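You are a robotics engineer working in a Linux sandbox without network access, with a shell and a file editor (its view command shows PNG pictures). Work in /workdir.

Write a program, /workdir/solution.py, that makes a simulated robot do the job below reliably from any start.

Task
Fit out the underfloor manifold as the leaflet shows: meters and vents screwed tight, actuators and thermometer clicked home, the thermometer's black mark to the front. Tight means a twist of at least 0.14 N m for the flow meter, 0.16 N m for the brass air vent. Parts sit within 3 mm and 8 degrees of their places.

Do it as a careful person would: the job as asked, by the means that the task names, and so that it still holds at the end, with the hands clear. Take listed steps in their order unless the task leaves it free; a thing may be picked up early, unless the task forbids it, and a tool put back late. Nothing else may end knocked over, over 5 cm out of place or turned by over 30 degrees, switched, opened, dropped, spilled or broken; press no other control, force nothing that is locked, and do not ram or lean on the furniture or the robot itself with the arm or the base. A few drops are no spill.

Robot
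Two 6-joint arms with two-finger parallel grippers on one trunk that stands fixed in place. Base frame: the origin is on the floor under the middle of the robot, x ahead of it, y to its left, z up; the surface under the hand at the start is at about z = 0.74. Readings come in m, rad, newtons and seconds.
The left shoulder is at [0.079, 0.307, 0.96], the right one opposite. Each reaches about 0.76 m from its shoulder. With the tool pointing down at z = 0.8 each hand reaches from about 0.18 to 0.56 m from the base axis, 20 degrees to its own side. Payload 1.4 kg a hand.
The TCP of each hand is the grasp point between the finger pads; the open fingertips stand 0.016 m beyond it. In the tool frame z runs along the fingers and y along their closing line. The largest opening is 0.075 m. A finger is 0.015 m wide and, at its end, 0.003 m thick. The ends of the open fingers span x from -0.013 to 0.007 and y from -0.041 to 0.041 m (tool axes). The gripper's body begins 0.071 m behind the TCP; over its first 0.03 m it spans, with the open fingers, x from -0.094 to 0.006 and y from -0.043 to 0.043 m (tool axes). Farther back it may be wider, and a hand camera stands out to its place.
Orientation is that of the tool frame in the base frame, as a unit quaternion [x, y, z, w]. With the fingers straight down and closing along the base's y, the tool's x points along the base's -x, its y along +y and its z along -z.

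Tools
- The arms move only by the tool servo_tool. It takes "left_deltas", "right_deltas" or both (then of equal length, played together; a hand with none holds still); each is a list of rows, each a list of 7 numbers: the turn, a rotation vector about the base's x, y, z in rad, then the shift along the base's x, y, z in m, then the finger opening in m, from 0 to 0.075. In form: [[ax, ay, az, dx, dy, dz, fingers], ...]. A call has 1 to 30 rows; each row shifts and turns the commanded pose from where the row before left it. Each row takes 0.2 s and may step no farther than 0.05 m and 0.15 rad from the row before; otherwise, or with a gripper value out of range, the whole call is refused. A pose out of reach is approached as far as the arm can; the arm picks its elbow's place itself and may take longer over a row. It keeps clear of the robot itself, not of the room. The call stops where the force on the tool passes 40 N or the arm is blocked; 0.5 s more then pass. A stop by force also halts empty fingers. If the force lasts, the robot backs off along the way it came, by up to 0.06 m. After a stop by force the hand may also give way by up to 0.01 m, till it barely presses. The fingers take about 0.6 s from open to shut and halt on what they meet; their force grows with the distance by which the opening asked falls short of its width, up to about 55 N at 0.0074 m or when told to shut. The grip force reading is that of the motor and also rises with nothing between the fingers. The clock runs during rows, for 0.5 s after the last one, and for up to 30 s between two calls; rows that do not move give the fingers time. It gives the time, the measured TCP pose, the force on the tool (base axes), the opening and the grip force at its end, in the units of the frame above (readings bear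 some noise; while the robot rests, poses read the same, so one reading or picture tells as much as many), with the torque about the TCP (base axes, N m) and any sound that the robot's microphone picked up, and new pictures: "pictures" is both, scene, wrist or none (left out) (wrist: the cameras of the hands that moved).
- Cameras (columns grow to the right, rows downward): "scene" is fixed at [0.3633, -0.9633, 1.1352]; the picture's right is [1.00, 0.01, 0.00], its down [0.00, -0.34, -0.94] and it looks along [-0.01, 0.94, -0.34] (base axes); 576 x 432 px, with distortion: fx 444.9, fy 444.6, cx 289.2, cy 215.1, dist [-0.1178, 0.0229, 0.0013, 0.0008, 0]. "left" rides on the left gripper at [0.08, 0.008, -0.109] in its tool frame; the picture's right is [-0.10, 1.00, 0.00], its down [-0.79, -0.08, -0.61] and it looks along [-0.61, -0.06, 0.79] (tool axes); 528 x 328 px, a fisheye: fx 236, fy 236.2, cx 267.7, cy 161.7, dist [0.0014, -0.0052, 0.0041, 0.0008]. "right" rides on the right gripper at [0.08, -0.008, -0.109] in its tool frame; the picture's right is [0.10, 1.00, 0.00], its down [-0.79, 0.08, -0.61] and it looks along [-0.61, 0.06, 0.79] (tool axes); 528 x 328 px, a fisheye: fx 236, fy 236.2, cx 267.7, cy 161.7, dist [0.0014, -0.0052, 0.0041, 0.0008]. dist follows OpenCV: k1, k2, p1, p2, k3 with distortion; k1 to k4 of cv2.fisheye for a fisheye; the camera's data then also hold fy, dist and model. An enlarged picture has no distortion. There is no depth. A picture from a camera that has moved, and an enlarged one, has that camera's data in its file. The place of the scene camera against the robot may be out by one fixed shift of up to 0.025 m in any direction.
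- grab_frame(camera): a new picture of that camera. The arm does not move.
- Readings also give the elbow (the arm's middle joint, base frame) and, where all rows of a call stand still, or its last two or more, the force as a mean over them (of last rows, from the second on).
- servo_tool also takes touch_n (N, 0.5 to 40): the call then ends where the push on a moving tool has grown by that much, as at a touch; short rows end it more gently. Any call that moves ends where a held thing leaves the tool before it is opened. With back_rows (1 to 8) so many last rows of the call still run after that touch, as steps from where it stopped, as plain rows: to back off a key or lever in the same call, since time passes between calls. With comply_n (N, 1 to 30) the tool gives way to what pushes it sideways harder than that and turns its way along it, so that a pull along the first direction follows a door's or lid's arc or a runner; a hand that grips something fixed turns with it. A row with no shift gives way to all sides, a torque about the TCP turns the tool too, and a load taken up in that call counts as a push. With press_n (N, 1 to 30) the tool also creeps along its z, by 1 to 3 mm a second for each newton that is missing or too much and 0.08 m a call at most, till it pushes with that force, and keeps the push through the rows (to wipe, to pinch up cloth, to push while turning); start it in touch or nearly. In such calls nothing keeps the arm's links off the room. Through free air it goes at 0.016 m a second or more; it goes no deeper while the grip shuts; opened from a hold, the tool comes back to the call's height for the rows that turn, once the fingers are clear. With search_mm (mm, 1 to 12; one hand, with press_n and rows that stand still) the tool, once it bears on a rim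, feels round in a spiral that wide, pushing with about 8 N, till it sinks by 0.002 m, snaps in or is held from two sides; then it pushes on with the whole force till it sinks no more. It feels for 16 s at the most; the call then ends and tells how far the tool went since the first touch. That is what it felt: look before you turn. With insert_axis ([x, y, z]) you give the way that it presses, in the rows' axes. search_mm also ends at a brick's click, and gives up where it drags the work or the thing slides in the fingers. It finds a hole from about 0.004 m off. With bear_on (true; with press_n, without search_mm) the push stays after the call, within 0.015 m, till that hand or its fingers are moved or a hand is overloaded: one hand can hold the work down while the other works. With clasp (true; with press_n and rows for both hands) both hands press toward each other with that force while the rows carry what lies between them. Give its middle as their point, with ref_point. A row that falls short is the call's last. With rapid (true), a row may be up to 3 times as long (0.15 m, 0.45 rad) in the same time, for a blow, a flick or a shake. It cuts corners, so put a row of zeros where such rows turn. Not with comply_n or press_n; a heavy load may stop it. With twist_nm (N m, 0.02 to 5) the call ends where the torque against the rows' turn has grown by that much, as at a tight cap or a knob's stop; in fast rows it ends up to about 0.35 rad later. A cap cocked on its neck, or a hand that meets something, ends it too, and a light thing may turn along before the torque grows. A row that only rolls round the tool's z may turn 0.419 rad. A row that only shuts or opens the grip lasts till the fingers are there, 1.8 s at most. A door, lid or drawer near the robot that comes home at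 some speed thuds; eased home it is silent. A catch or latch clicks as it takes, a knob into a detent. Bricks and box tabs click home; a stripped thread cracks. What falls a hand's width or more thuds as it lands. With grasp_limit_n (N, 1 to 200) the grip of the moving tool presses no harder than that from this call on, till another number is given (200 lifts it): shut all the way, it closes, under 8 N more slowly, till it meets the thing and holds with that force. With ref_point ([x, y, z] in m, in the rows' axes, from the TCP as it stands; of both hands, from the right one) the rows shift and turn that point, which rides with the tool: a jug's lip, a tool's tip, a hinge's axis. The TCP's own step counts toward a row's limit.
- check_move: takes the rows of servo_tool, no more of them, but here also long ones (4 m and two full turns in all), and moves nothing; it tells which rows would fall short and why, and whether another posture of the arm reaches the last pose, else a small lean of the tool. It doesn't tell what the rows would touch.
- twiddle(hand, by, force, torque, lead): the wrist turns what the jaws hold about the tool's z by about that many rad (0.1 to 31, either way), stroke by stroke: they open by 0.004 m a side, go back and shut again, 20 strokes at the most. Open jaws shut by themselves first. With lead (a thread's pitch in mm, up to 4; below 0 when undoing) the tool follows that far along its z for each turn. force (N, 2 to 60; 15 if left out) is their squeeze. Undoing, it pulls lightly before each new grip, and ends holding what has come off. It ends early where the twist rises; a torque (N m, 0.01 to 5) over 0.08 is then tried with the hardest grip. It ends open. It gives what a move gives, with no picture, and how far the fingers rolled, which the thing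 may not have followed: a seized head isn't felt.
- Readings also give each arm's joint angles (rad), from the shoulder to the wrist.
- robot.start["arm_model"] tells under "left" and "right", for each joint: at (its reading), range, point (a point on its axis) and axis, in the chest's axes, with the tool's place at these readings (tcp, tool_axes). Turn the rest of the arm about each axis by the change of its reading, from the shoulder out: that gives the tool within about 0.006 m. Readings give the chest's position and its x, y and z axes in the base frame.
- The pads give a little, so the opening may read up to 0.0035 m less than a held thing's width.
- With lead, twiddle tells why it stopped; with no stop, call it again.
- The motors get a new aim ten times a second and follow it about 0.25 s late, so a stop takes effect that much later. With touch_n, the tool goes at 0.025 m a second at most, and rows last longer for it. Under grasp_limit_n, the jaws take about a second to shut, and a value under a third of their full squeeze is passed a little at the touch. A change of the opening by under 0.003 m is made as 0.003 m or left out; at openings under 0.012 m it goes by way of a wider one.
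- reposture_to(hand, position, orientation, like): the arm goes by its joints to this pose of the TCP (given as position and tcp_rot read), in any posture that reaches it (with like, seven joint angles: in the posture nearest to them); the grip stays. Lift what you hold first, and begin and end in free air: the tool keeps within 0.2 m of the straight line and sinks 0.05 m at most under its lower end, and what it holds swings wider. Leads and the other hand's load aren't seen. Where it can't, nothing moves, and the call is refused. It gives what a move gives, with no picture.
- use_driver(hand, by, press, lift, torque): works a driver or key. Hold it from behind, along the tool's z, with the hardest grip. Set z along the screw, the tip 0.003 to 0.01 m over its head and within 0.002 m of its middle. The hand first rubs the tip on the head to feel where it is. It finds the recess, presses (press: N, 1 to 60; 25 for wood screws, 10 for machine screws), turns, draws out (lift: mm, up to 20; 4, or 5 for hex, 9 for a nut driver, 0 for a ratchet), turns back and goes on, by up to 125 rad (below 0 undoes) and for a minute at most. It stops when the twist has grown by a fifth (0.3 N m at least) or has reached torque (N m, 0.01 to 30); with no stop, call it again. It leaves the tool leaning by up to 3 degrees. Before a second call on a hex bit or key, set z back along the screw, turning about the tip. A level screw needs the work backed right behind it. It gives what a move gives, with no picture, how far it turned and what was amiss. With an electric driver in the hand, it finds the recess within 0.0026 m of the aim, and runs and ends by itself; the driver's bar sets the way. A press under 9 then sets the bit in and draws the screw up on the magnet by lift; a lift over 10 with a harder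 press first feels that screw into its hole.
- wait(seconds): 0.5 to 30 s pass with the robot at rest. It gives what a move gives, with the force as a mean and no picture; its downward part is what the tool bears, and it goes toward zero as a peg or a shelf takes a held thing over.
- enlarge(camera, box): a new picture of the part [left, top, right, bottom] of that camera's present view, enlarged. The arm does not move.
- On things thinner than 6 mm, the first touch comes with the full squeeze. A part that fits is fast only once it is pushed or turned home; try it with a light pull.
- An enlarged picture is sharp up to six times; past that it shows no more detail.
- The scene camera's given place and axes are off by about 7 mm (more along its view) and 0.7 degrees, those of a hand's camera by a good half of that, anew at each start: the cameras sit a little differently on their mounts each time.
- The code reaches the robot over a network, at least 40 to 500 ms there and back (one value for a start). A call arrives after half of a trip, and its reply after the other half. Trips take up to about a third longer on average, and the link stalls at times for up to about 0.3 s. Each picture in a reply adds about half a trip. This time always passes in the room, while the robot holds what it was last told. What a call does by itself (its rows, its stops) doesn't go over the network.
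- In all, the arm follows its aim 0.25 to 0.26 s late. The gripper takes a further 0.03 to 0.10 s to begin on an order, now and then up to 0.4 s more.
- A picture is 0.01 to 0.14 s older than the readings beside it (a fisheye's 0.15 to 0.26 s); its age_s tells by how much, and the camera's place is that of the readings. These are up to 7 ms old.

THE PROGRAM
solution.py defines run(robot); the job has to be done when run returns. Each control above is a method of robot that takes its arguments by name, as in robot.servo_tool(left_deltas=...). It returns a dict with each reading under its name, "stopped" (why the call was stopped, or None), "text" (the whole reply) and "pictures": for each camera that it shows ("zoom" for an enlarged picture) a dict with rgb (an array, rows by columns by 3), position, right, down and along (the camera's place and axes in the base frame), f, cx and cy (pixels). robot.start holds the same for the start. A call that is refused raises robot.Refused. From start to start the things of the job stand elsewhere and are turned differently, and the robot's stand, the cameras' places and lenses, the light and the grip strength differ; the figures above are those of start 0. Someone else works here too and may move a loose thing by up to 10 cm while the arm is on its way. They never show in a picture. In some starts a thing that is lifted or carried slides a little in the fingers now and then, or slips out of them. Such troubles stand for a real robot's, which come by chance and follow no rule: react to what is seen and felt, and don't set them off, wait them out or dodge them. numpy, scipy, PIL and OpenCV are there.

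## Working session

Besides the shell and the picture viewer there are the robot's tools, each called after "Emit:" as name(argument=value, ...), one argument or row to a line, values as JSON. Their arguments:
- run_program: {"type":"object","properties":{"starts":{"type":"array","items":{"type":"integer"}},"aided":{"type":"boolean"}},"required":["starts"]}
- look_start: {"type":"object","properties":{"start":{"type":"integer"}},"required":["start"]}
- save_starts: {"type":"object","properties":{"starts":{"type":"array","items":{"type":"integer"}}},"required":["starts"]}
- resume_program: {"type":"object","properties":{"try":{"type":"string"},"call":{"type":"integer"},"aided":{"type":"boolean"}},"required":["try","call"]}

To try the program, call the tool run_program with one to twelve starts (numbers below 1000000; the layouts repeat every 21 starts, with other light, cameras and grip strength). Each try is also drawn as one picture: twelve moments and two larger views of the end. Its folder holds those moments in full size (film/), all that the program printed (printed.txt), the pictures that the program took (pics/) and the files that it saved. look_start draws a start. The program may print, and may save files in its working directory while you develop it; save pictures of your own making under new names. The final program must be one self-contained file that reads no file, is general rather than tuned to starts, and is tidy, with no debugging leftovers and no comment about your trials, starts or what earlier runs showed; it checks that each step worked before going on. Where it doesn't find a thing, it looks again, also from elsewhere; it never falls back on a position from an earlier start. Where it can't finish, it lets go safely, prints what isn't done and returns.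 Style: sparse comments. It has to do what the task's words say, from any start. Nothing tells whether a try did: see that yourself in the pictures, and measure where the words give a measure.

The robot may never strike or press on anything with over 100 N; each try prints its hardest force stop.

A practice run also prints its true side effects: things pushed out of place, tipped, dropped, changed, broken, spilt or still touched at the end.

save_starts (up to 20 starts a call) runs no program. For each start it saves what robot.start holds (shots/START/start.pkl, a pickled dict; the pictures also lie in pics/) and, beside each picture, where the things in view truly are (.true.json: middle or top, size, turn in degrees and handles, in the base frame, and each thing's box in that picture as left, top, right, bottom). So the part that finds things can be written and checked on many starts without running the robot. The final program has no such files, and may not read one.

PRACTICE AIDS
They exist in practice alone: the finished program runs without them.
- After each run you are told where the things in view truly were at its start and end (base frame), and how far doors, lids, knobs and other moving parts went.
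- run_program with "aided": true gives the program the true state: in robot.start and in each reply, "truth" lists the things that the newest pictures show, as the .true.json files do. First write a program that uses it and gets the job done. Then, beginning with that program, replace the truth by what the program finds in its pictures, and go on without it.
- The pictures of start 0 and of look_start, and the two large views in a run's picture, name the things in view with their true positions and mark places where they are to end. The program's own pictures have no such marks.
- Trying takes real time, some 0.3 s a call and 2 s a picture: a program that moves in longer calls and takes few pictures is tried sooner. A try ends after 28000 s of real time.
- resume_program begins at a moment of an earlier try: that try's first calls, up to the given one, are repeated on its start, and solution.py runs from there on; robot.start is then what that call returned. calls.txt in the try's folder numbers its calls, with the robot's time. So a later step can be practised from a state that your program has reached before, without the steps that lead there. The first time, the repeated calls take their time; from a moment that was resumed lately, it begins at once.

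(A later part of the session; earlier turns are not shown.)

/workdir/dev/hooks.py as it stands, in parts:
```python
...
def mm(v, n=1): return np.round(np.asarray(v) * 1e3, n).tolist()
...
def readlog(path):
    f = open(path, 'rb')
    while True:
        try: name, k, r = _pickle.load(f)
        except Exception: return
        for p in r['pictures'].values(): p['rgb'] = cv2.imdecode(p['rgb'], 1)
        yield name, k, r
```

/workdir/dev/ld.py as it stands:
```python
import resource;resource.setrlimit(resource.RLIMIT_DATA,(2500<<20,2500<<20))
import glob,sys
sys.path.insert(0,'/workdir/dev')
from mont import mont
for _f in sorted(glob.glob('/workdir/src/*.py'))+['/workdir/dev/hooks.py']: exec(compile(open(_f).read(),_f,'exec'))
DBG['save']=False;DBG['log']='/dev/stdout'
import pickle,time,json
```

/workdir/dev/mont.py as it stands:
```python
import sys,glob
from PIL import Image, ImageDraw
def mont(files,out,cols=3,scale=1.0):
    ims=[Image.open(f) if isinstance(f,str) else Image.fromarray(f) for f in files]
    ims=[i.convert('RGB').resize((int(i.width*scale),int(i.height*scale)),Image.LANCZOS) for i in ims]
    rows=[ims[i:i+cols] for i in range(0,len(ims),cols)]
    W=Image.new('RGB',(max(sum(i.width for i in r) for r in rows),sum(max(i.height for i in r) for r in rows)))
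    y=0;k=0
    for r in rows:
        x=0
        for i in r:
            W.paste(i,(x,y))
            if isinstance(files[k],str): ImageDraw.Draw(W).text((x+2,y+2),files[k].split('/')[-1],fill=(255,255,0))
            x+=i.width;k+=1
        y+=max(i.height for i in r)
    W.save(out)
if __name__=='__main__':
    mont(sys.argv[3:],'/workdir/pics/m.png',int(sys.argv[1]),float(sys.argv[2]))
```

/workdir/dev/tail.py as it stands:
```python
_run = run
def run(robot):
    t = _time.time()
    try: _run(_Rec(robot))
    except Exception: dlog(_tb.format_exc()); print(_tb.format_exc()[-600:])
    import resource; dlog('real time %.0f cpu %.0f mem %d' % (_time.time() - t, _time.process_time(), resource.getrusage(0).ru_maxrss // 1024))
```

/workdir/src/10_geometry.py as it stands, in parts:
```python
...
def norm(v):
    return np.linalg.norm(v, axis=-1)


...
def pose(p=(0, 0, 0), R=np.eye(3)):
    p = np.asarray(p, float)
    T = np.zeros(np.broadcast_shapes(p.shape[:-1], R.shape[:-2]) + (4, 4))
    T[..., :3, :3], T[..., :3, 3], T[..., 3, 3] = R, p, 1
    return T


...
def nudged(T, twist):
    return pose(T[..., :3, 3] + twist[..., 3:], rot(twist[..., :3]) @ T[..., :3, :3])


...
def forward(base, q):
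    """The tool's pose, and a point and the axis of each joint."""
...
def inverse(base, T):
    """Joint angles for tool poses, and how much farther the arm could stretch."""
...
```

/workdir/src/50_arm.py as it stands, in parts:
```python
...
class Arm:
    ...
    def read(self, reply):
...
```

Emit:
run_program(
  starts=[0,4,12,18],
  aided=true,
)

```text
start 0: the program ran to its end; ended at 327 s after 250 calls; force stops 0; side effects: none; picture: runs/011_start0/film.png
truly, at the start (base frame, m): underfloor manifold middle [0.518, -0.005, 0.8], turned -91.0 degrees; red locking collar middle [0.36, 0.054, 0.749], turned -32.0 degrees; red locking collar middle [0.674, -0.023, 0.749], turned -51.0 degrees; red locking collar middle [0.355, -0.237, 0.749], turned 21.0 degrees; red locking collar middle [0.33, -0.387, 0.749], turned -42.0 degrees; grey adapter ring middle [0.283, -0.278, 0.747], turned 73.0 degrees; grey adapter ring middle [0.493, -0.352, 0.747], turned 143.0 degrees; grey adapter ring middle [0.365, -0.17, 0.747], turned 162.0 degrees; grey adapter ring middle [0.41, -0.475, 0.747], turned 49.0 degrees; flow meter middle [0.426, 0.425, 0.787], turned -85.0 degrees; flow meter middle [0.486, 0.43, 0.787], turned -85.0 degrees; flow meter middle [0.431, 0.371, 0.787], turned -85.0 degrees; flow meter middle [0.491, 0.376, 0.787], turned -85.0 degrees; brass air vent middle [0.441, 0.313, 0.784], turned -85.0 degrees; brass air vent middle [0.51, 0.319, 0.784], turned -85.0 degrees; dial thermometer middle [0.569, 0.402, 0.761], turned -85.0 degrees
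truly, at the end (base frame, m): underfloor manifold middle [0.429, 0.039, 0.8], turned -91.0 degrees; red locking collar middle [0.319, -0.54, 0.749], turned -154.0 degrees; red locking collar middle [0.674, -0.023, 0.749], turned -51.0 degrees; red locking collar middle [0.355, -0.237, 0.749], turned 21.0 degrees; red locking collar middle [0.33, -0.387, 0.749], turned -42.0 degrees; grey adapter ring middle [0.382, 0.121, 0.83], turned 43.0 degrees; grey adapter ring middle [0.493, -0.352, 0.747], turned 143.0 degrees; grey adapter ring middle [0.408, -0.39, 0.747], turned 57.0 degrees; grey adapter ring middle [0.41, -0.475, 0.747], turned 49.0 degrees; flow meter middle [0.426, 0.425, 0.787], turned -85.0 degrees; flow meter middle [0.486, 0.43, 0.787], turned -85.0 degrees; flow meter middle [0.431, 0.371, 0.787], turned -85.0 degrees; flow meter middle [0.491, 0.376, 0.787], turned -85.0 degrees; brass air vent middle [0.441, 0.313, 0.784], turned -85.0 degrees; brass air vent middle [0.51, 0.319, 0.784], turned -85.0 degrees; dial thermometer middle [0.569, 0.402, 0.761], turned -85.0 degrees

start 4: the program ran to its end; ended at 107 s after 58 calls; force stops 0; side effects: none; picture: runs/011_start4/film.png
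truly, at the start (base frame, m): underfloor manifold middle [0.502, 0.047, 0.8], turned -107.0 degrees; red locking collar middle [0.296, -0.041, 0.749], turned 143.0 degrees; red locking collar middle [0.304, 0.227, 0.749], turned -140.0 degrees; red locking collar middle [0.297, 0.105, 0.749], turned -174.0 degrees; red locking collar middle [0.439, -0.31, 0.749], turned 94.0 degrees; grey adapter ring middle [0.293, -0.112, 0.747], turned 65.0 degrees; grey adapter ring middle [0.283, 0.024, 0.747], turned -63.0 degrees; grey adapter ring middle [0.306, -0.364, 0.747], turned -78.0 degrees; grey adapter ring middle [0.455, -0.413, 0.747], turned 12.0 degrees; flow meter middle [0.396, 0.471, 0.787], turned -87.0 degrees; flow meter middle [0.456, 0.474, 0.787], turned -87.0 degrees; flow meter middle [0.399, 0.416, 0.787], turned -87.0 degrees; flow meter middle [0.459, 0.419, 0.787], turned -87.0 degrees; brass air vent middle [0.407, 0.358, 0.784], turned -87.0 degrees; brass air vent middle [0.476, 0.362, 0.784], turned -87.0 degrees; dial thermometer middle [0.538, 0.443, 0.761], turned -87.0 degrees
truly, at the end (base frame, m): underfloor manifold middle [0.502, 0.047, 0.8], turned -107.0 degrees; red locking collar middle [0.296, -0.041, 0.749], turned 143.0 degrees; red locking collar middle [0.304, 0.227, 0.749], turned -140.0 degrees; red locking collar middle [0.297, 0.105, 0.749], turned -174.0 degrees; red locking collar middle [0.439, -0.31, 0.749], turned 94.0 degrees; grey adapter ring middle [0.293, -0.112, 0.747], turned 65.0 degrees; grey adapter ring middle [0.283, 0.024, 0.747], turned -63.0 degrees; grey adapter ring middle [0.306, -0.364, 0.747], turned -78.0 degrees; grey adapter ring middle [0.455, -0.413, 0.747], turned 12.0 degrees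; flow meter middle [0.396, 0.471, 0.787], turned -87.0 degrees; flow meter middle [0.456, 0.474, 0.787], turned -87.0 degrees; flow meter middle [0.399, 0.416, 0.787], turned -87.0 degrees; flow meter middle [0.459, 0.419, 0.787], turned -87.0 degrees; brass air vent middle [0.407, 0.358, 0.784], turned -87.0 degrees; brass air vent middle [0.476, 0.362, 0.784], turned -87.0 degrees; dial thermometer middle [0.538, 0.443, 0.761], turned -87.0 degrees
on.py", line 1666, in fetch
    self.pick(arm, part, onward)
    ~~~~~~~~~^^^^^^^^^^^^^^^^^^^
  File "solution.py", line 1615, in pick
    return self.take(arm, part, tool, widths[best])
           ~~~~~~~~~^^^^^^^^^^^^^^^^^^^^^^^^^^^^^^^
  File "solution.py", line 1926, in g
    r = f(*a, **k)
  File "solution.py", line 1628, in take
    self.reach(arm, tool, width + PLAY, 0.04)
    ~~~~~~~~~~^^^^^^^^^^^^^^^^^^^^^^^^^^^^^^^
  File "solution.py", line 1625, in reach
    raise Trouble("the fingers met something on their way down")
<run_path>.Trouble: the fingers met something on their way down

start 12: the program ran to its end; ended at 257 s after 122 calls; force stops 0; side effects: none; picture: runs/011_start12/film.png
truly, at the start (base frame, m): underfloor manifold middle [0.537, 0.111, 0.8], turned -84.0 degrees; red locking collar middle [0.327, 0.255, 0.749], turned -33.0 degrees; red locking collar middle [0.346, 0.08, 0.749], turned 72.0 degrees; red locking collar middle [0.353, -0.271, 0.749], turned 92.0 degrees; red locking collar middle [0.281, 0.032, 0.749], turned -111.0 degrees; grey adapter ring middle [0.601, -0.268, 0.747], turned 153.0 degrees; grey adapter ring middle [0.461, -0.335, 0.747], turned -179.0 degrees; grey adapter ring middle [0.376, 0.191, 0.747], turned 91.0 degrees; grey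 adapter ring middle [0.349, -0.039, 0.747], turned 165.0 degrees; flow meter middle [0.411, 0.495, 0.787], turned -65.0 degrees; flow meter middle [0.465, 0.52, 0.787], turned -65.0 degrees; flow meter middle [0.434, 0.445, 0.787], turned -65.0 degrees; flow meter middle [0.489, 0.47, 0.787], turned -65.0 degrees; brass air vent middle [0.464, 0.394, 0.784], turned -65.0 degrees; brass air vent middle [0.527, 0.424, 0.784], turned -65.0 degrees; dial thermometer middle [0.553, 0.522, 0.761], turned -65.0 degrees
truly, at the end (base frame, m): underfloor manifold middle [0.537, 0.111, 0.8], turned -84.0 degrees; red locking collar middle [0.296, -0.1, 0.749], turned -78.0 degrees; red locking collar middle [0.536, -0.431, 0.749], turned -4.0 degrees; red locking collar middle [0.353, -0.271, 0.749], turned 92.0 degrees; red locking collar middle [0.281, 0.032, 0.749], turned -111.0 degrees; grey adapter ring middle [0.601, -0.268, 0.747], turned 153.0 degrees; grey adapter ring middle [0.332, 0.363, 0.747], turned -179.0 degrees; grey adapter ring middle [0.379, -0.116, 0.747], turned 161.0 degrees; flow meter middle [0.411, 0.495, 0.787], turned -65.0 degrees; flow meter middle [0.465, 0.52, 0.787], turned -65.0 degrees; flow meter middle [0.434, 0.445, 0.787], turned -65.0 degrees; flow meter middle [0.489, 0.47, 0.787], turned -65.0 degrees; brass air vent middle [0.464, 0.394, 0.784], turned -65.0 degrees; brass air vent middle [0.527, 0.424, 0.784], turned -65.0 degrees; dial thermometer middle [0.553, 0.522, 0.761], turned -65.0 degrees; white actuator middle [0.361, -0.18, 0.765], turned -56.0 degrees
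^^^^^^
  File "solution.py", line 1674, in set_aside
    self.put_down(*self.fetch(part, self.planner.stands(part, self.planner.spots(part, shunned))))
                   ~~~~~~~~~~^^^^^^^^^^^^^^^^^^^^^^^^^^^^^^^^^^^^^^^^^^^^^^^^^^^^^^^^^^^^^^^^^^^^
  File "solution.py", line 1666, in fetch
    self.pick(arm, part, onward)
    ~~~~~~~~~^^^^^^^^^^^^^^^^^^^
  File "solution.py", line 1612, in pick
    self.confirm(arm, part)
    ~~~~~~~~~~~~^^^^^^^^^^^
  File "solution.py", line 1587, in confirm
    raise Trouble(f"the {part.shape.name} has moved")
<run_path>.Trouble: the adapter ring has moved

start 18: the program ran to its end; ended at 255 s after 245 calls; force stops 0; side effects: ufh dial is still touched; picture: runs/011_start18/film.png
truly, at the start (base frame, m): underfloor manifold middle [0.417, 0.025, 0.8], turned -87.0 degrees; red locking collar middle [0.275, 0.329, 0.749], turned 1.0 degrees; red locking collar middle [0.608, 0.078, 0.749], turned -140.0 degrees; red locking collar middle [0.247, 0.053, 0.749], turned 49.0 degrees; red locking collar middle [0.266, 0.124, 0.749], turned -98.0 degrees; grey adapter ring middle [0.564, -0.395, 0.747], turned 42.0 degrees; grey adapter ring middle [0.718, -0.191, 0.747], turned -68.0 degrees; grey adapter ring middle [0.249, -0.193, 0.747], turned -119.0 degrees; grey adapter ring middle [0.643, -0.181, 0.747], turned -166.0 degrees; flow meter middle [0.344, 0.449, 0.787], turned -70.0 degrees; flow meter middle [0.401, 0.47, 0.787], turned -70.0 degrees; flow meter middle [0.363, 0.398, 0.787], turned -70.0 degrees; flow meter middle [0.42, 0.418, 0.787], turned -70.0 degrees; brass air vent middle [0.388, 0.345, 0.784], turned -70.0 degrees; brass air vent middle [0.454, 0.369, 0.784], turned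 -70.0 degrees; dial thermometer middle [0.488, 0.464, 0.761], turned -70.0 degrees
truly, at the end (base frame, m): underfloor manifold middle [0.417, 0.025, 0.8], turned -87.0 degrees; red locking collar middle [0.275, 0.329, 0.749], turned 1.0 degrees; red locking collar middle [0.608, 0.078, 0.749], turned -140.0 degrees; red locking collar middle [0.247, 0.053, 0.749], turned 49.0 degrees; red locking collar middle [0.266, 0.124, 0.749], turned -98.0 degrees; grey adapter ring middle [0.564, -0.395, 0.747], turned 42.0 degrees; grey adapter ring middle [0.718, -0.191, 0.747], turned -68.0 degrees; grey adapter ring middle [0.249, -0.193, 0.747], turned -119.0 degrees; grey adapter ring middle [0.643, -0.181, 0.747], turned -166.0 degrees; flow meter middle [0.344, 0.449, 0.787], turned -70.0 degrees; flow meter middle [0.401, 0.47, 0.787], turned -70.0 degrees; flow meter middle [0.363, 0.398, 0.787], turned -70.0 degrees; flow meter middle [0.42, 0.418, 0.787], turned -70.0 degrees; brass air vent middle [0.388, 0.345, 0.784], turned -70.0 degrees; brass air vent middle [0.454, 0.369, 0.784], turned -70.0 degrees; dial thermometer middle [0.457, 0.166, 0.864], turned -161.0 degrees
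cent call last):
  File "solution.py", line 1981, in run
    try: _run(_Rec(robot))
         ~~~~^^^^^^^^^^^^^
  File "solution.py", line 1975, in run
    seat=F.seats[i];F.fit_out(seat)
                    ~~~~~~~~~^^^^^^
  File "solution.py", line 1926, in g
    r = f(*a, **k)
  File "solution.py", line 1845, in fit_out
    self.insert(arm, seat, tool)
    ~~~~~~~~~~~^^^^^^^^^^^^^^^^^
  File "solution.py", line 1926, in g
    r = f(*a, **k)
  File "solution.py", line 1806, in insert
    raise Trouble(f"the {part.shape.name} does not go in")
<run_path>.Trouble: the thermometer does not go in
```

```bash
cd /workdir && sed -i 's/print(_tb.format_exc()\[-600:\])/print("CRASH", _tb.format_exc()[-80:])/' dev/tail.py; grep -E "\] \*|  ! |real time|Error" runs/011_start0/dev.txt | cut -c1-215
```

```text
[53] * stock ['actuator(L93 az-94)@[568.0, -293.0, 761.0]', 'actuator@[483.0, -271.0, 766.0]', 'actuator@[408.0, -308.0, 766.0]', 'actuator@[655.0, -361.0, 766.0]', 'ring@[417.0, -479.0, 747.0]', 'ring@[501.0, -356.
[58] * take collar@[364.0, 56.0, 749.0] r [364.0, 54.0, 762.0] az 75 lean 7 room 55
[70] * put_down r [326.0, -541.0, 762.0] az -45 lean 7 room 99 -> collar@[325.0, -540.0, 749.0]
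[89] * take ring@[370.0, -170.0, 748.0] r [370.0, -172.0, 762.0] az 90 lean 8 room 88
[98] * put_down r [413.0, -389.0, 762.0] az -15 lean 7 room 98 -> ring@[415.0, -390.0, 747.0]
[114] * pull [-90.0, 40.0, 0.0] from [521.7, -3.4] -91.2
[144] * pulled [428.7, 37.5] -90.9
[151] * take ring@[286.0, -278.0, 747.0] r [284.0, -282.0, 761.0] az 60 lean 23 room 41
[159] * insert adapter ring r [378.0, 119.0, 846.0] az 29 lean 22 room 38
[179] * DONE adapter ring [-82.0, -48.0] t=239 cpu=76
[180] * TRUTH grey adapter ring [-81.2, -48.4, 90.0] {'yaw': 43.0, 'tilt': 0, 'foot_top_z': [0.823, 0.838]} [0.429, 0.039, 0.8] -91.0
[184] * take actuator@[478.0, -268.0, 766.0] r [474.0, -268.0, 781.0] az 0 lean 23 room 117
[195] * insert actuator r [380.0, 119.0, 879.0] az 44 lean 22 room 30
[214] * DONE actuator [-82.0, -48.0] t=280 cpu=83
[214] * press l [381.0, 123.0, 908.0] az -30 lean 15 room 71
[219] * rests [-0.1, -0.3, 1.7] [-0.8, 0.5]
[220] * TRUTH none 0 1
[228] * p 0 z -1.4 [-0.4, 0.5, -2.7] lag [0.6, -1.4, -0.4] [-0.3, 0.3, 0.2] F [0.67, -0.13, 0.84] T [0.04, 0.0, 0.03] gap 7.5/0N
[229] * p 1 z -2.7 [-0.5, 0.7, -3.4] lag [0.2, -0.9, 0.9] [-0.3, 0.3, 0.1] F [-0.38, 0.24, 0.35] T [0.0, 0.0, 0.02] gap 7.5/0N
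[230] * p 2 z -3.4 [0.3, 0.2, -5.3] lag [0.7, -1.0, 1.0] [-0.2, 0.5, 0.1] F [-0.37, 0.1, 0.89] T [-0.01, 0.0, 0.01] gap 7.5/0N
[231] * p 3 z -5.3 [1.0, -0.2, -7.9] lag [1.6, -1.4, 0.4] [-0.3, 0.4, 0.1] F [-0.08, 0.01, 0.44] T [-0.01, 0.04, -0.01] gap 7.5/0N
[232] * p 4 z -7.9 [0.8, -0.2, -8.4] lag [2.0, -1.6, 1.9] [-0.4, 0.2, 0.1] F [1.59, -0.7, 5.78] T [-0.04, 0.05, 0.03] gap 7.5/0N
[233] * p 5 z -8.4 [0.9, -0.1, -8.9] lag [2.5, -1.6, 3.4] [-0.6, -0.2, 0.1] F [0.85, -0.27, 10.26] T [0.01, 0.08, -0.02] gap 7.5/0N
[234] * p 6 z -8.9 [1.1, 0.4, -9.6] lag [2.9, -1.8, 4.7] [-0.8, -0.5, -0.1] F [-0.26, 0.0, 13.69] T [0.01, 0.08, 0.01] gap 7.5/0N
[235] * p 7 z -9.6 [0.4, -1.2, -10.1] lag [3.2, -2.6, 6.2] [-0.6, -0.8, -0.2] F [-2.04, 1.28, 14.3] T [-0.01, 0.04, -0.01] gap 7.5/0N
[236]    ! servo_tool stopped=None ['heard: snap']
[236] * p 8 z -10.1 [0.5, -0.1, -11.1] lag [3.7, -1.9, 7.2] [-0.8, -0.9, -0.1] F [-2.7, 0.85, 17.25] T [0.02, 0.07, 0.0] gap 7.5/0N
[237] * p 9 z -11.1 [0.6, 0.3, -11.6] lag [3.8, -2.1, 8.7] [-0.7, -0.7, -0.2] F [-2.83, 1.86, 21.68] T [0.02, 0.09, 0.0] gap 7.5/0N
[238] * p 10 z -11.6 [0.1, -0.1, -12.3] lag [3.7, -2.4, 10.0] [-0.8, -0.9, -0.3] F [-2.33, 1.16, 25.18] T [0.04, 0.07, -0.03] gap 7.5/0N
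[239] * p 11 z -12.3 [-0.7, 0.4, -14.1] lag [3.3, -1.3, 10.2] [-0.7, -0.8, -0.3] F [-2.61, 1.4, 26.2] T [0.03, 0.07, 0.04] gap 7.5/0N
[240] * p 12 z -14.1 [-1.7, 0.7, -16.3] lag [1.8, -0.8, 9.9] [-0.6, -0.5, -0.4] F [-2.65, 1.37, 26.47] T [0.01, 0.11, -0.05] gap 7.5/0N
[241] * p 13 z -16.3 [-1.5, 1.0, -17.0] lag [1.0, -0.1, 11.2] [-0.4, -0.3, -0.5] F [-3.45, 1.68, 27.96] T [0.04, 0.1, -0.02] gap 7.5/0N
[242] * p 14 z -17.0 [-1.9, 1.2, -17.8] lag [-0.3, 0.6, 12.4] [-0.2, 0.1, -0.5] F [-3.46, 2.18, 32.99] T [0.05, 0.1, 0.01] gap 7.5/0N
[243] * p 15 z -17.8 [-2.0, 1.1, -18.1] lag [-1.8, 0.9, 14.1] [-0.1, 0.1, -0.7] F [-3.69, 2.16, 36.37] T [0.05, 0.17, -0.05] gap 7.5/0N
[248] * after [-0.1, -0.1, 0.7] [-0.7, 0.5]
[249] * TRUTH none 0 1
[250] real time 409 cpu 85 mem 200
```

View /workdir/runs/011_start0/film.png

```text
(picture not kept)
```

```bash
cd /workdir && grep -E "scene#|fit#" runs/011_start0/dev.txt | tail -14 | cut -c1-150; n=$(ls runs/011_start0/dbg | wc -l); python dev/mont.py 3 0.8 $(for i in $((n-7)) $((n-4)) $((n-3)) $((n-2)) $((n-1)) $n; do printf "runs/011_start0/dbg/%04d.jpg " $i; done); echo; grep -v "^ \|^Trace" runs/011_start4/dev.txt | tail -20 | cut -c1-170;  echo; grep -v "^ \|^Trace\|send" runs/011_start12/dev.txt | tail -12 | cut -c1-170; echo; grep -E "\] \*|  ! |feel|sight|grip" runs/011_start18/dev.txt | cut -c1-160 | head -16
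```

```text
[182]    fit#81 adapter ring s=0.61 n=80 u=1 d=[-2.8, 4.2, -0.3] [0.0, 0.0, 0.0]
[184]    fit#83 actuator s=0.64 n=192 u=0 d=[-0.3, -0.3, 0.5] [-0.1, -0.3, 0.0]
[195]    fit#84 actuator s=0.59 n=181 u=1 d=[1.0, -0.2, 0.2] [0.1, -0.3, 0.0]
[197]    fit#85 manifold s=0.75 n=169 u=3 d=[2.9, -0.5, 1.5] [0.2, -0.2, -0.2]
[197]    fit#86 actuator s=0.73 n=182 u=0 d=[0.0, -0.1, 0.1] [0.1, -0.3, 0.0]
[202]    fit#87 manifold s=0.75 n=183 u=0 d=[-0.6, -0.4, -0.3] [-0.0, 0.1, 0.0]
[202]    fit#88 actuator s=0.76 n=181 u=0 d=[-0.0, -0.1, 0.0] [-0.1, -0.0, -0.0]
[218]    fit#89 manifold s=0.70 n=514 u=2 d=[1.4, 1.9, -0.9] [0.2, 0.1, 0.2]
[219]    fit#90 manifold s=0.76 n=557 u=1 d=[-0.6, 0.2, -0.4] [0.1, 0.2, 0.0]
[219]    fit#91 actuator s=0.75 n=190 u=0 d=[-0.3, 0.1, 1.7] [-0.5, -0.8, -0.0]
[221]    scene#92
[248]    fit#93 manifold s=0.78 n=574 u=3 d=[-0.4, -0.4, 0.7] [-0.1, -0.2, -0.1]
[248]    fit#94 actuator s=0.75 n=190 u=0 d=[-0.1, 0.1, 0.7] [-0.5, -0.7, -0.0]
[250]    scene#95

[47]       send 14 lag [0.4, -0.1, -0.6] [0.6, -0.2, 0.1] F [-0.71, -1.02, -0.95] T [0.03, -0.01, -0.03] gap 78.2/0N
[48]       send 29 lag [-2.3, 0.7, 3.3] [0.2, 0.5, 0.3] F [-0.04, -0.21, -0.06] T [0.0, 0.01, 0.06] gap 58.4/0N
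[50]    fit#37 manifold s=0.64 n=198 u=1 d=[1.6, 1.8, 0.3] [0.4, 0.2, -0.1]
[50]    fit#38 locking collar s=0.69 n=76 u=1 d=[-6.2, 3.9, 0.2] [0.0, 0.0, 0.1]
[51]    hunt#39 adapter ring s=0.21 c=0.79 n=65 at [419.0, -35.0, 758.0] tilt 0
[52]    fit#40 locking collar s=0.61 n=97 u=0 d=[-0.1, -0.2, 0.5] [0.0, 0.1, -0.0]
[52] * take collar@[313.0, 107.0, 749.0] r [312.0, 105.0, 762.0] az 60 lean 7 room 44
[53]       send 4 lag [-1.2, -0.8, 1.7] [0.0, 0.2, 0.7] F [-1.71, -3.18, 0.15] T [-0.02, 0.05, 0.0] gap 40.7/0N
[54]       send 2 lag [-0.9, -0.2, 1.0] [-0.0, 0.2, 0.6] F [-1.3, -2.3, 0.6] T [-0.03, 0.04, 0.03] gap 40.7/0N
[54]     settle 1.2
[55]       send 5 lag [-0.7, 0.1, 2.0] [0.1, 0.3, 0.5] F [-0.5, 0.6, 0.5] T [0.02, 0.05, 0.03] gap 40.7/0N
[56]       send 2 lag [-0.2, 0.5, 1.6] [0.4, 0.3, 0.4] F [0.4, -0.6, 0.8] T [0.02, 0.02, -0.01] gap 40.7/0N
[57]       send 2 lag [0.5, 2.1, 0.9] [0.5, 0.0, 0.3] F [-2.1, -4.0, 0.7] T [0.01, 0.03, 0.03] gap 40.7/0N
[58]       send 2 lag [-0.9, -0.4, -1.5] [0.2, 0.4, 0.2] F [0.3, 0.6, 0.7] T [-0.01, 0.06, 0.0] gap 40.7/0N
[58]     settle 3.5
[58] * TROUBLE the fingers met something on their way down
[58] Traceback (most recent call last):
<run_path>.Trouble: the fingers met something on their way down

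[58] real time 139 cpu 41 mem 199

[113]   feel left -0.4 lag [-0.8, 0.5, 0.6] [0.0, 0.0, 0.7] F [-3.5, 1.5, 0.4] T [-0.01, 0.01, 0.01] gap 27.1/22N
[117]    fit#57 manifold s=0.00 n=0 u=0 d=[0.0, 0.0, 0.0] [0.0, 0.0, 0.0]
[117]    fit#58 locking collar s=0.60 n=75 u=0 d=[2.2, 0.1, 0.4] [-0.0, -0.0, 0.0]
[118]    fit#59 locking collar s=0.58 n=97 u=0 d=[-0.4, -0.2, 0.9] [-0.0, 0.0, -0.0]
[121]    fit#60 manifold s=0.54 n=105 u=0 d=[0.6, -0.9, 0.5] [0.0, -0.0, -0.1]
[121]    fit#61 locking collar s=0.66 n=64 u=1 d=[-3.9, 2.5, 0.4] [0.0, 0.0, -0.0]
[122]    hunt#62 adapter ring s=0.55 c=0.79 n=123 at [367.0, -123.0, 740.0] tilt 1
[122] * TROUBLE the adapter ring has moved
[122] Traceback (most recent call last):
<run_path>.Trouble: the adapter ring has moved

[122] real time 326 cpu 100 mem 205

[60] * stock ['collar@[276.0, 320.0, 749.0]', 'actuator@[392.0, -343.0, 766.0]', 'actuator(L92 az-51)@[394.0, -260.0, 760.0]', 'actuator@[501.0, -257.0, 766.0]'
[64] * take thermometer@[502.0, 450.0, 761.0] l [501.0, 450.0, 782.0] az 18 lean -0 room 20
[74]   grip True [-0.6, 0.2, 35.1] tilt [-0.1, 0.1]
[74] * insert thermometer l [461.0, 152.0, 875.0] az -73 lean 0 room 29
[77]   grip True [-0.6, 0.2, 35.0] tilt [-0.1, -0.0]
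[77]   sight [-0.8, -1.9, 39.3] tilt [-0.2, -0.3]
[84]   grip True [-0.5, 0.2, 34.9] tilt [-0.1, -0.1]
[84]   sight [-0.1, 1.8, 24.8] tilt [-0.4, -0.2]
[88]   feel left 19.6 lag [-1.3, 2.6, 5.3] [0.7, -0.0, 0.4] F [-1.6, -0.8, 5.8] T [0.0, 0.02, 0.02] gap 40.3/22N
[94]   grip True [-0.6, 0.2, 35.0] tilt [-0.0, -0.1]
[94]   sight [0.9, 2.1, 22.4] tilt [-0.4, 0.1]
[99]   feel left 19.6 lag [-1.5, 3.1, 5.9] [0.4, 0.0, 0.2] F [1.5, -1.3, 10.5] T [-0.04, 0.02, -0.02] gap 40.3/22N
[105]   grip True [-0.5, 0.2, 34.9] tilt [-0.1, -0.1]
[105]   sight [0.1, 0.7, 21.6] tilt [-0.1, -0.1]
[115]   feel left 5.7 lag [-0.9, 1.0, 6.4] [0.1, -0.5, 0.3] F [1.8, -1.9, 11.9] T [-0.09, -0.01, 0.01] gap 40.3/23N
[121]   grip True [-0.5, 0.2, 34.9] tilt [-0.1, -0.1]
```

View /workdir/pics/m.png

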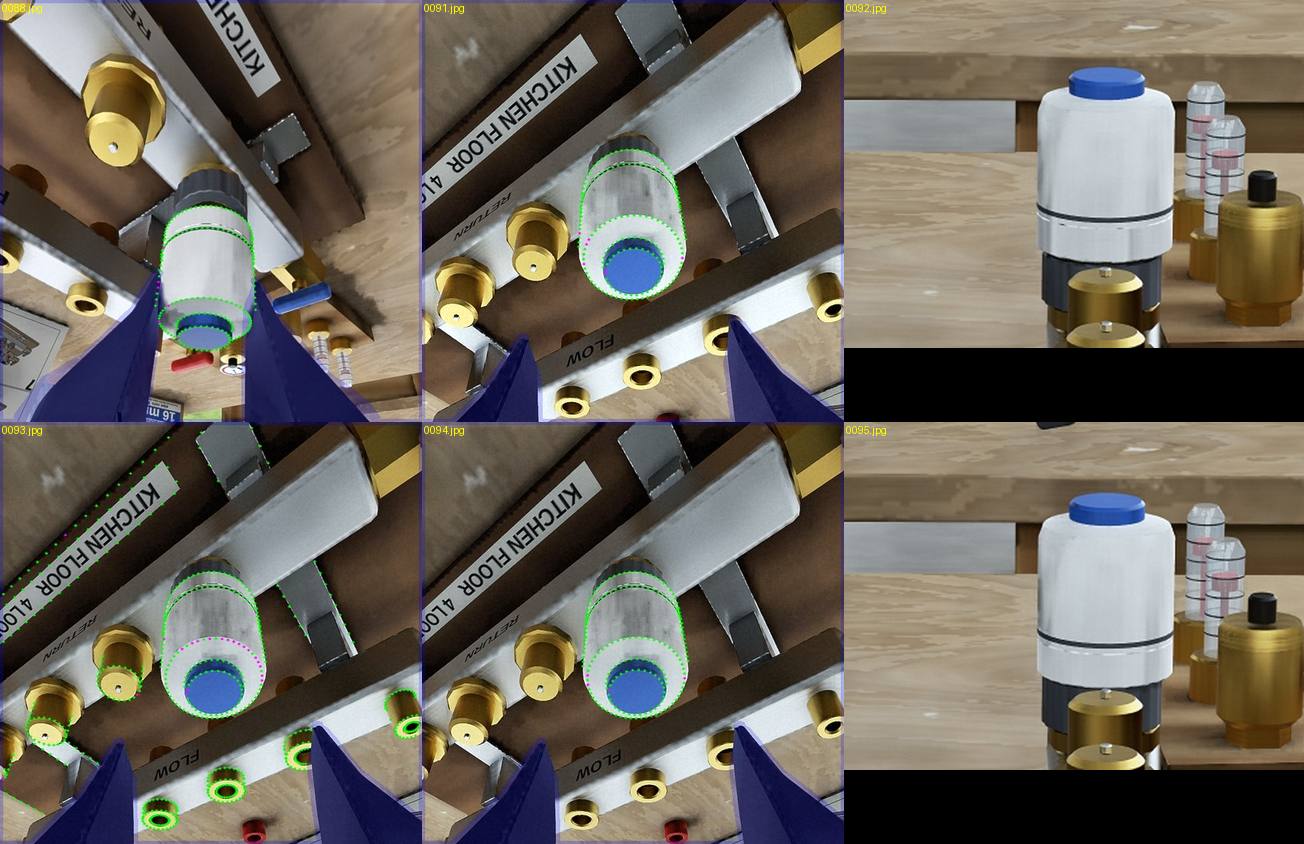

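```bash
cd /workdir && cat > dev/t.py <<'EOF'
exec(open('/workdir/dev/ld.py').read())
aim=np.zeros(3);p0=None
for i,(n,k,r) in enumerate(readlog('runs/011_start18/log.pkl')):
    if i<78: continue
    if i>118: break
    if n=='servo_tool':
        d=np.array(k['left_deltas']).sum(0);p=np.array(r['left_position'])
        if p0 is None: p0=p
        else: aim+=d[3:6]
        print(i,r['time_s'],'aim',mm(aim),'pos',mm(p-p0),(np.array(r['left_joint angles'])[[0,1,3,4,5]]*1000).round().astype(int))
    else: print(i,n)
EOF
timeout 100 python dev/t.py; grep "^\[78\]" runs/011_start18/dev.txt; grep -E "feel" runs/011_start18/dev.txt | cut -c1-100 | tail -9
```

```text
78 98.8 aim [0.0, 0.0, 0.0] pos [0.0, 0.0, 0.0] [ 384  764 1063 1358 1541]
79 99.8 aim [0.5, 0.1, -5.0] pos [1.6, -0.3, -5.2] [ 382  771 1070 1342 1541]
80 100.7 aim [-0.2, 0.4, -6.3] pos [2.1, 0.1, -7.7] [ 380  778 1066 1342 1541]
81 101.7 aim [-1.2, 0.4, -5.8] pos [2.0, 0.1, -7.7] [ 380  780 1065 1344 1539]
82 102.7 aim [-2.2, 0.4, -5.4] pos [1.7, -0.4, -7.4] [ 382  778 1066 1344 1539]
83 enlarge
84 enlarge
85 104.9 aim [-3.2, 0.4, -6.6] pos [1.5, -0.1, -8.2] [ 380  780 1066 1346 1534]
86 105.9 aim [-4.0, 0.8, -7.5] pos [0.2, 0.4, -8.9] [ 380  778 1072 1344 1534]
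87 106.8 aim [-4.0, 0.8, -11.5] pos [-2.5, 1.1, -11.6] [ 380  775 1091 1337 1534]
88 107.8 aim [-2.7, 0.4, -15.5] pos [-2.0, 1.6, -12.6] [ 379  778 1091 1337 1534]
89 108.8 aim [-1.1, -0.6, -11.7] pos [-2.1, 1.4, -11.8] [ 380  775 1091 1337 1534]
90 109.8 aim [0.5, -1.3, -8.5] pos [3.0, -0.8, -9.9] [ 380  782 1068 1335 1534]
91 110.7 aim [-1.3, -0.4, -6.8] pos [0.5, 0.4, -11.2] [ 379  778 1080 1335 1534]
92 111.7 aim [-1.5, -0.5, -4.1] pos [2.4, -0.8, -9.2] [ 380  780 1070 1337 1534]
93 enlarge
94 enlarge
95 114.0 aim [-2.8, 0.1, -3.6] pos [1.2, 0.0, -8.6] [ 380  780 1068 1344 1534]
96 115.0 aim [-3.4, 0.2, -4.1] pos [0.2, 0.5, -8.6] [ 379  777 1073 1344 1534]
97 116.0 aim [-3.4, 0.2, -8.1] pos [-1.4, 1.2, -11.1] [ 379  777 1084 1339 1534]
98 117.0 aim [-2.6, -0.3, -12.0] pos [-1.3, 1.0, -12.1] [ 379  778 1087 1335 1534]
99 117.9 aim [-1.9, -0.6, -16.0] pos [-1.4, 1.1, -12.5] [ 380  777 1093 1332 1534]
100 118.9 aim [-0.7, -1.3, -12.3] pos [-1.5, 0.0, -11.8] [ 382  782 1080 1340 1536]
101 119.8 aim [0.5, -1.6, -8.9] pos [2.5, -1.1, -10.7] [ 382  787 1065 1340 1536]
102 120.8 aim [-1.1, -1.0, -6.4] pos [1.1, -0.9, -10.9] [ 382  784 1072 1339 1536]
103 121.8 aim [-1.8, -0.5, -3.8] pos [1.1, -0.7, -9.5] [ 382  782 1070 1340 1536]
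104 enlarge
105 enlarge
106 124.2 aim [-1.4, -0.5, -2.8] pos [2.3, -0.5, -8.5] [ 380  782 1065 1342 1536]
107 125.1 aim [-1.8, 0.2, -3.1] pos [2.1, -0.3, -8.0] [ 380  778 1068 1342 1536]
108 126.1 aim [-2.1, 0.7, -3.8] pos [1.9, -0.3, -5.4] [ 380  784 1049 1358 1536]
109 127.1 aim [-2.2, 1.3, -6.2] pos [1.4, 0.1, -6.4] [ 380  784 1054 1358 1536]
110 128.0 aim [-2.2, 1.3, -10.2] pos [-0.4, 1.0, -10.1] [ 380  784 1068 1349 1536]
111 129.0 aim [-1.2, 0.9, -14.2] pos [1.0, 0.7, -14.6] [ 379  791 1075 1335 1536]
112 130.0 aim [-1.0, 0.7, -18.2] pos [0.8, 0.5, -16.8] [ 380  792 1080 1328 1536]
113 130.9 aim [-0.6, 0.6, -22.2] pos [1.0, 0.3, -23.3] [ 379  784 1121 1290 1536]
114 131.9 aim [-0.3, 0.7, -26.2] pos [1.1, 0.1, -24.8] [ 380  785 1124 1285 1536]
115 132.9 aim [0.0, 0.8, -30.2] pos [1.1, 0.5, -26.2] [ 379  785 1127 1279 1536]
116 134.1 aim [-0.4, 0.7, -16.7] pos [1.2, 0.3, -20.8] [ 379  789 1101 1307 1532]
117 135.2 aim [-1.0, 0.6, -6.9] pos [2.0, -0.4, -12.5] [ 379  789 1068 1339 1532]
118 136.2 aim [-2.1, 1.0, -3.0] pos [1.7, -0.3, -8.7] [ 379  787 1058 1351 1532]
[78]       send 2 lag [-2.0, 1.3, 2.4] [0.2, -0.2, 0.6] F [-0.6, -0.9, 0.4] T [0.0, 0.0, 0.0] gap 40.3/22N
[131]   feel left 5.9 lag [-0.3, -1.8, 5.1] [-0.8, -0.6, 0.5] F [1.5, -2.6, 11.3] T [-0.11, -0.02, 0
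[146]   feel left 5.7 lag [3.7, 2.0, 5.6] [0.5, -1.4, 0.3] F [3.1, -2.3, 11.9] T [-0.07, -0.05, 0.03
[162]   feel left 5.8 lag [-0.1, 2.2, 6.0] [0.6, -0.6, -0.3] F [-1.4, -1.6, 9.1] T [0.0, 0.02, -0.04
[178]   feel left 5.6 lag [-3.3, 1.4, 6.2] [0.1, 0.4, 0.2] F [1.1, -1.8, 11.3] T [-0.05, 0.03, 0.0] 
[191]   feel left 18.7 lag [-1.6, 1.2, 7.7] [0.5, -0.1, 0.2] F [1.7, -2.5, 15.5] T [-0.08, -0.02, 0.
[204]   feel left 19.3 lag [-2.7, 1.3, 6.8] [0.1, 0.4, 0.0] F [2.5, -2.4, 11.3] T [-0.11, -0.01, 0.0
[217]   feel left 18.9 lag [0.0, 2.3, 6.7] [0.5, -0.5, -0.2] F [2.8, -1.7, 12.7] T [-0.12, 0.0, -0.0
[230]   feel left 19.3 lag [-1.8, 1.8, 7.1] [0.3, -0.2, -0.3] F [2.5, -1.6, 12.4] T [-0.07, -0.01, -
[245]   feel left 6.8 lag [-0.3, 3.3, 5.0] [0.8, -0.5, 0.1] F [2.1, 0.0, 9.2] T [-0.03, -0.02, -0.01
```

```bash
cd /workdir && cat > dev/lag.py <<'EOF'
exec(open('/workdir/dev/ld.py').read())
def lags(run_,name):
    side=1 if name=='left' else -1;base=np.array([.06,.3*side,.96]);rows=[];aim=None
    f=open(run_+'/log.pkl','rb')
    while True:
        try: n,k,r=pickle.load(f)
        except Exception: break
        if n=='note' or n in('enlarge','grab_frame'): continue
        if n=='servo_tool' and name+'_deltas' not in k: continue
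        a=r[name+'_joint angles'];q=np.array([-side*a[0],a[1],a[3],a[4],side*(a[5]-np.pi/2),-side*a[6]])
        T,P,A=forward(base,q);rd=pose(r[name+'_position'],T[:3,:3])
        if aim is None: aim=rd
        else:
            for row in k[name+'_deltas']: aim=nudged(aim,np.array(row[:6]))
        rows.append(np.r_[inverse(base,rd)[0],inverse(base,aim)[0],norm(np.array(r[name+'_contact_force'])),r['time_s'],(rd-T)[:3,3]])
    return np.array(rows)
EOF
cat > dev/t.py <<'EOF'
exec(open('/workdir/dev/lag.py').read())
for run_,name in (('runs/011_start18','left'),('runs/011_start0','right'),('runs/011_start12','right'),('runs/011_start12','left')):
    R=lags(run_,name);dq=np.diff(R[:,:6],axis=0);lag=(R[:,6:12]-R[:,:6])[1:];free=R[1:,12]<5.5
    print(run_,name,len(R),'fk err',mm(R[:,14:].mean(0)),mm(R[:,14:].std(0)))
    for lo,hi in ((.003,.03),(.03,9)):
      for sg in (1,-1):
        print('  ',lo,sg,' '.join('%5.1f±%3.1f(%2d)'%(np.median(lag[m,j])*1e3,lag[m,j].std()*1e3,m.sum()) if (m:=free&(sg*dq[:,j]>lo)&(sg*dq[:,j]<hi)).any() else ' '*13 for j in range(6)))
R=lags('runs/011_start18','left')
for i in range(28,62): print(((R[i,:5]-R[28,:5])*1e3).round(1),((R[i,6:11]-R[i,:5])*1e3).round(1),R[i,12].round(0))
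EOF
timeout 100 python dev/t.py
```

```text
runs/011_start18 left 159 fk err [-0.0, -0.0, -0.0] [0.2, 0.3, 0.3]
   0.003 1   2.4±0.8( 5)  -1.8±4.7(27)   7.8±6.3(56)  -3.2±6.6(29)  10.0±5.4( 7)   9.4±3.1( 4)
   0.003 -1   0.2±0.8( 4)  -6.6±4.1(27)   6.7±4.5(30) -10.9±7.8(45)  -7.4±4.0( 9)  -8.2±3.7( 3)
   0.03 1   0.3±1.1( 4)   4.8±3.8( 5)  -0.5±2.7( 4)   5.9±5.3( 7)  11.2±0.0( 2)  11.1±1.6( 4)
   0.03 -1   0.6±0.2( 2)  -1.9±1.9( 4)   1.3±8.3(12)  -6.8±3.8( 5) -10.0±1.5( 2)  -8.1±2.9( 2)
runs/011_start0 right 87 fk err [-0.0, -0.0, -0.0] [0.3, 0.3, 0.3]
   0.003 1   1.0±1.3( 5)  -0.9±3.6(25)   5.4±7.5(20)   4.1±1.2( 3)   6.2±4.1(12)   1.9±9.6( 6)
   0.003 -1  -0.9±3.3( 8)  -6.4±4.2( 3)   6.1±7.3(12) -12.7±9.3(27)  -4.8±5.2( 7)  -6.9±5.2( 6)
   0.03 1   0.0±3.4( 7)   1.5±6.6(13)   6.4±6.4(17)   7.1±13.0(16)   6.1±3.2( 5)   8.3±2.7( 5)
   0.03 -1  -1.9±4.1( 8)  -3.9±6.5(15)   4.4±10.5(16) -12.1±6.7(19)  -4.8±2.6( 4)  -9.7±5.3( 7)
runs/011_start12 right 20 fk err [-0.0, 0.1, -0.1] [0.2, 0.3, 0.3]
   0.003 1   2.6±0.6( 2)  -2.9±3.8( 6)   4.2±4.3( 6)                -0.4±3.1( 4)  10.8±3.5( 4)
   0.003 -1                -3.0±0.0( 1)  11.2±3.5( 2) -14.4±5.3( 5)   3.6±0.2( 2)  -6.5±1.9( 2)
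   0.03 1   1.2±1.3( 2)   3.7±3.5( 4)  10.8±6.6( 4)   8.2±10.7( 5)  11.6±0.0( 1)  10.5±0.1( 2)
   0.03 -1  -1.1±2.1( 4)  -5.8±4.9( 4)   6.1±5.5( 6) -13.3±5.4( 6)  -7.4±0.0( 1)  -7.7±0.6( 2)
runs/011_start12 left 33 fk err [0.0, -0.0, -0.0] [0.3, 0.3, 0.3]
   0.003 1   2.8±1.7( 5)   6.1±2.7( 8)  -1.7±4.3( 5)  -8.0±3.8( 3)   9.8±4.8( 7)  10.4±1.5( 4)
   0.003 -1  -0.3±0.0( 1)  -1.2±0.7( 2)   4.8±0.0( 1)  -5.2±6.5( 8)  -5.1±1.8( 6)  -9.1±2.6( 5)
   0.03 1   0.9±1.5( 5)   7.3±2.5( 7)  -1.9±2.1( 8)  14.1±9.6( 7)   7.1±2.1( 2)  10.7±3.6( 5)
   0.03 -1   0.4±0.2( 2)  -1.0±4.5( 9)  -6.4±6.9( 9) -12.0±3.1( 8)  -7.6±0.8( 2)  -8.6±0.7( 3)
[0. 0. 0. 0. 0.] [-0.  -4.9  0.   6.6 -5.3] 2.0
[ 0.3 -3.1  5.7 -0.6 -0. ] [-1.  -1.8 -3.5  7.6 -4.1] 1.0
[ 0.4 -4.  18.2 -6.2 -0. ] [-1.5  1.3 -3.6 -0.4 -3.3] 3.0
[ 0.1 -2.9 20.3 -9.4 -0. ] [ -1.7   3.3   4.4 -12.6  -2.7] 6.0
[ 0.1 -1.1 19.1 -8.   0. ] [ -2.1   4.6  15.8 -29.4  -2.1] 11.0
[-3.1 -0.  14.6 -4.6  1.9] [  0.4   3.8   4.2 -21.3  -3.1] 3.0
[-2.1  8.4 -6.1 -2.3  2. ] [ -0.6  -4.9  11.5 -14.2  -2.3] 4.0
[-2.8  5.1  0.9 -3.1  2. ] [-0.3 -7.8  5.8 -6.1 -1.1] 2.0
[-2.4  0.7  2.5 -3.3  2. ] [-0.7 -7.1  0.3  2.2 -0.1] 1.0
[-0.9  2.5 -4.9 -0.6  2. ] [-1.4 -6.8  0.3  5.5 -1.2] 2.0
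[-0.6 -0.2 -2.4 -1.4  2. ] [-0.7 -2.1 -3.8 10.1 -0.9] 4.0
[ -0.8   2.2 -16.4  13.2   2. ] [ 0.2 -0.7  7.1 -0.4 -0.6] 3.0
[ -0.4   5.4 -17.2  15.8   2. ] [ 0.7 -1.8 14.3 -8.8 -0.4] 1.0
[0.  1.9 4.3 2.8 2. ] [  0.5   2.1   7.8 -11.7  -0.4] 1.0
[ 0.6 10.4  7.4 -8.8  2. ] [ -0.2  -3.6  15.3 -16.4  -0.4] 1.0
[ -0.    9.1  18.2 -19.3   2. ] [  0.3  -2.9  20.9 -24.7  -0.5] 2.0
[ -0.2   7.1  46.8 -50.9   1.9] [  0.6  -0.2   6.6 -10.6  -0.5] 6.0
[ -0.6   7.3  52.3 -57.6   2. ] [  1.3   3.1  11.  -17.3  -0.4] 9.0
[  0.3   3.8  63.4 -68.2   2. ] [  0.9  10.4   9.1 -19.2  -0.3] 12.0
[  1.3   9.   33.4 -37.4  -2. ] [-0.7 -0.  -4.9  2.1  3.8] 5.0
[ 0.5 10.2 -1.8 -4.4 -2. ] [-1.2 -8.3  3.8  1.1  5.1] 2.0
[  0.5   7.8 -12.7   8.9  -2. ] [ -1.8 -13.6  12.6  -3.2   6.6] 1.0
[-0.1 -0.8 -5.2  8.  -2. ] [ -1.8 -10.9  10.4  -2.5   7.9] 2.0
[ 1.3 -3.4  2.7  6.7 -2. ] [ -1.1 -10.2   9.3  -6.4   7.9] 4.0
[ 1.2 -6.6 10.2  3.4  0. ] [-0.1 -6.1  3.7 -7.8  7.5] 3.0
[ 0.6 -3.   4.   5.   2. ] [  1.4  -6.6   6.5 -11.7   7. ] 2.0
[ 1.5 -1.3  1.2  4.2  2. ] [  1.8  -7.6  10.3 -14.4   8.6] 2.0
[  2.8  -4.8  19.  -11.2   2. ] [  0.4  -3.7   7.6 -15.1   9.7] 2.0
[  2.   -4.9  26.5 -24.6   2. ] [  0.5  -0.9  11.4 -15.5  10.9] 1.0
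[  2.9  -3.2  38.1 -37.8  -0. ] [ -0.5   0.7  10.7 -13.4  14.2] 3.0
[  2.8  -2.5  47.8 -48.2  -2. ] [ -1.    3.4  11.8 -14.   17.5] 5.0
[  1.3   1.5  53.7 -56.1   0. ] [  0.2   3.2  15.8 -16.7  16.8] 4.0
[  0.4  -3.7  75.3 -76.6   4. ] [ 0.7 11.1  5.9 -8.7 14.1] 12.0
[  0.8   7.2  32.9 -35.2   2. ] [-1.3  0.7 -5.   8.3 16.9] 6.0
```

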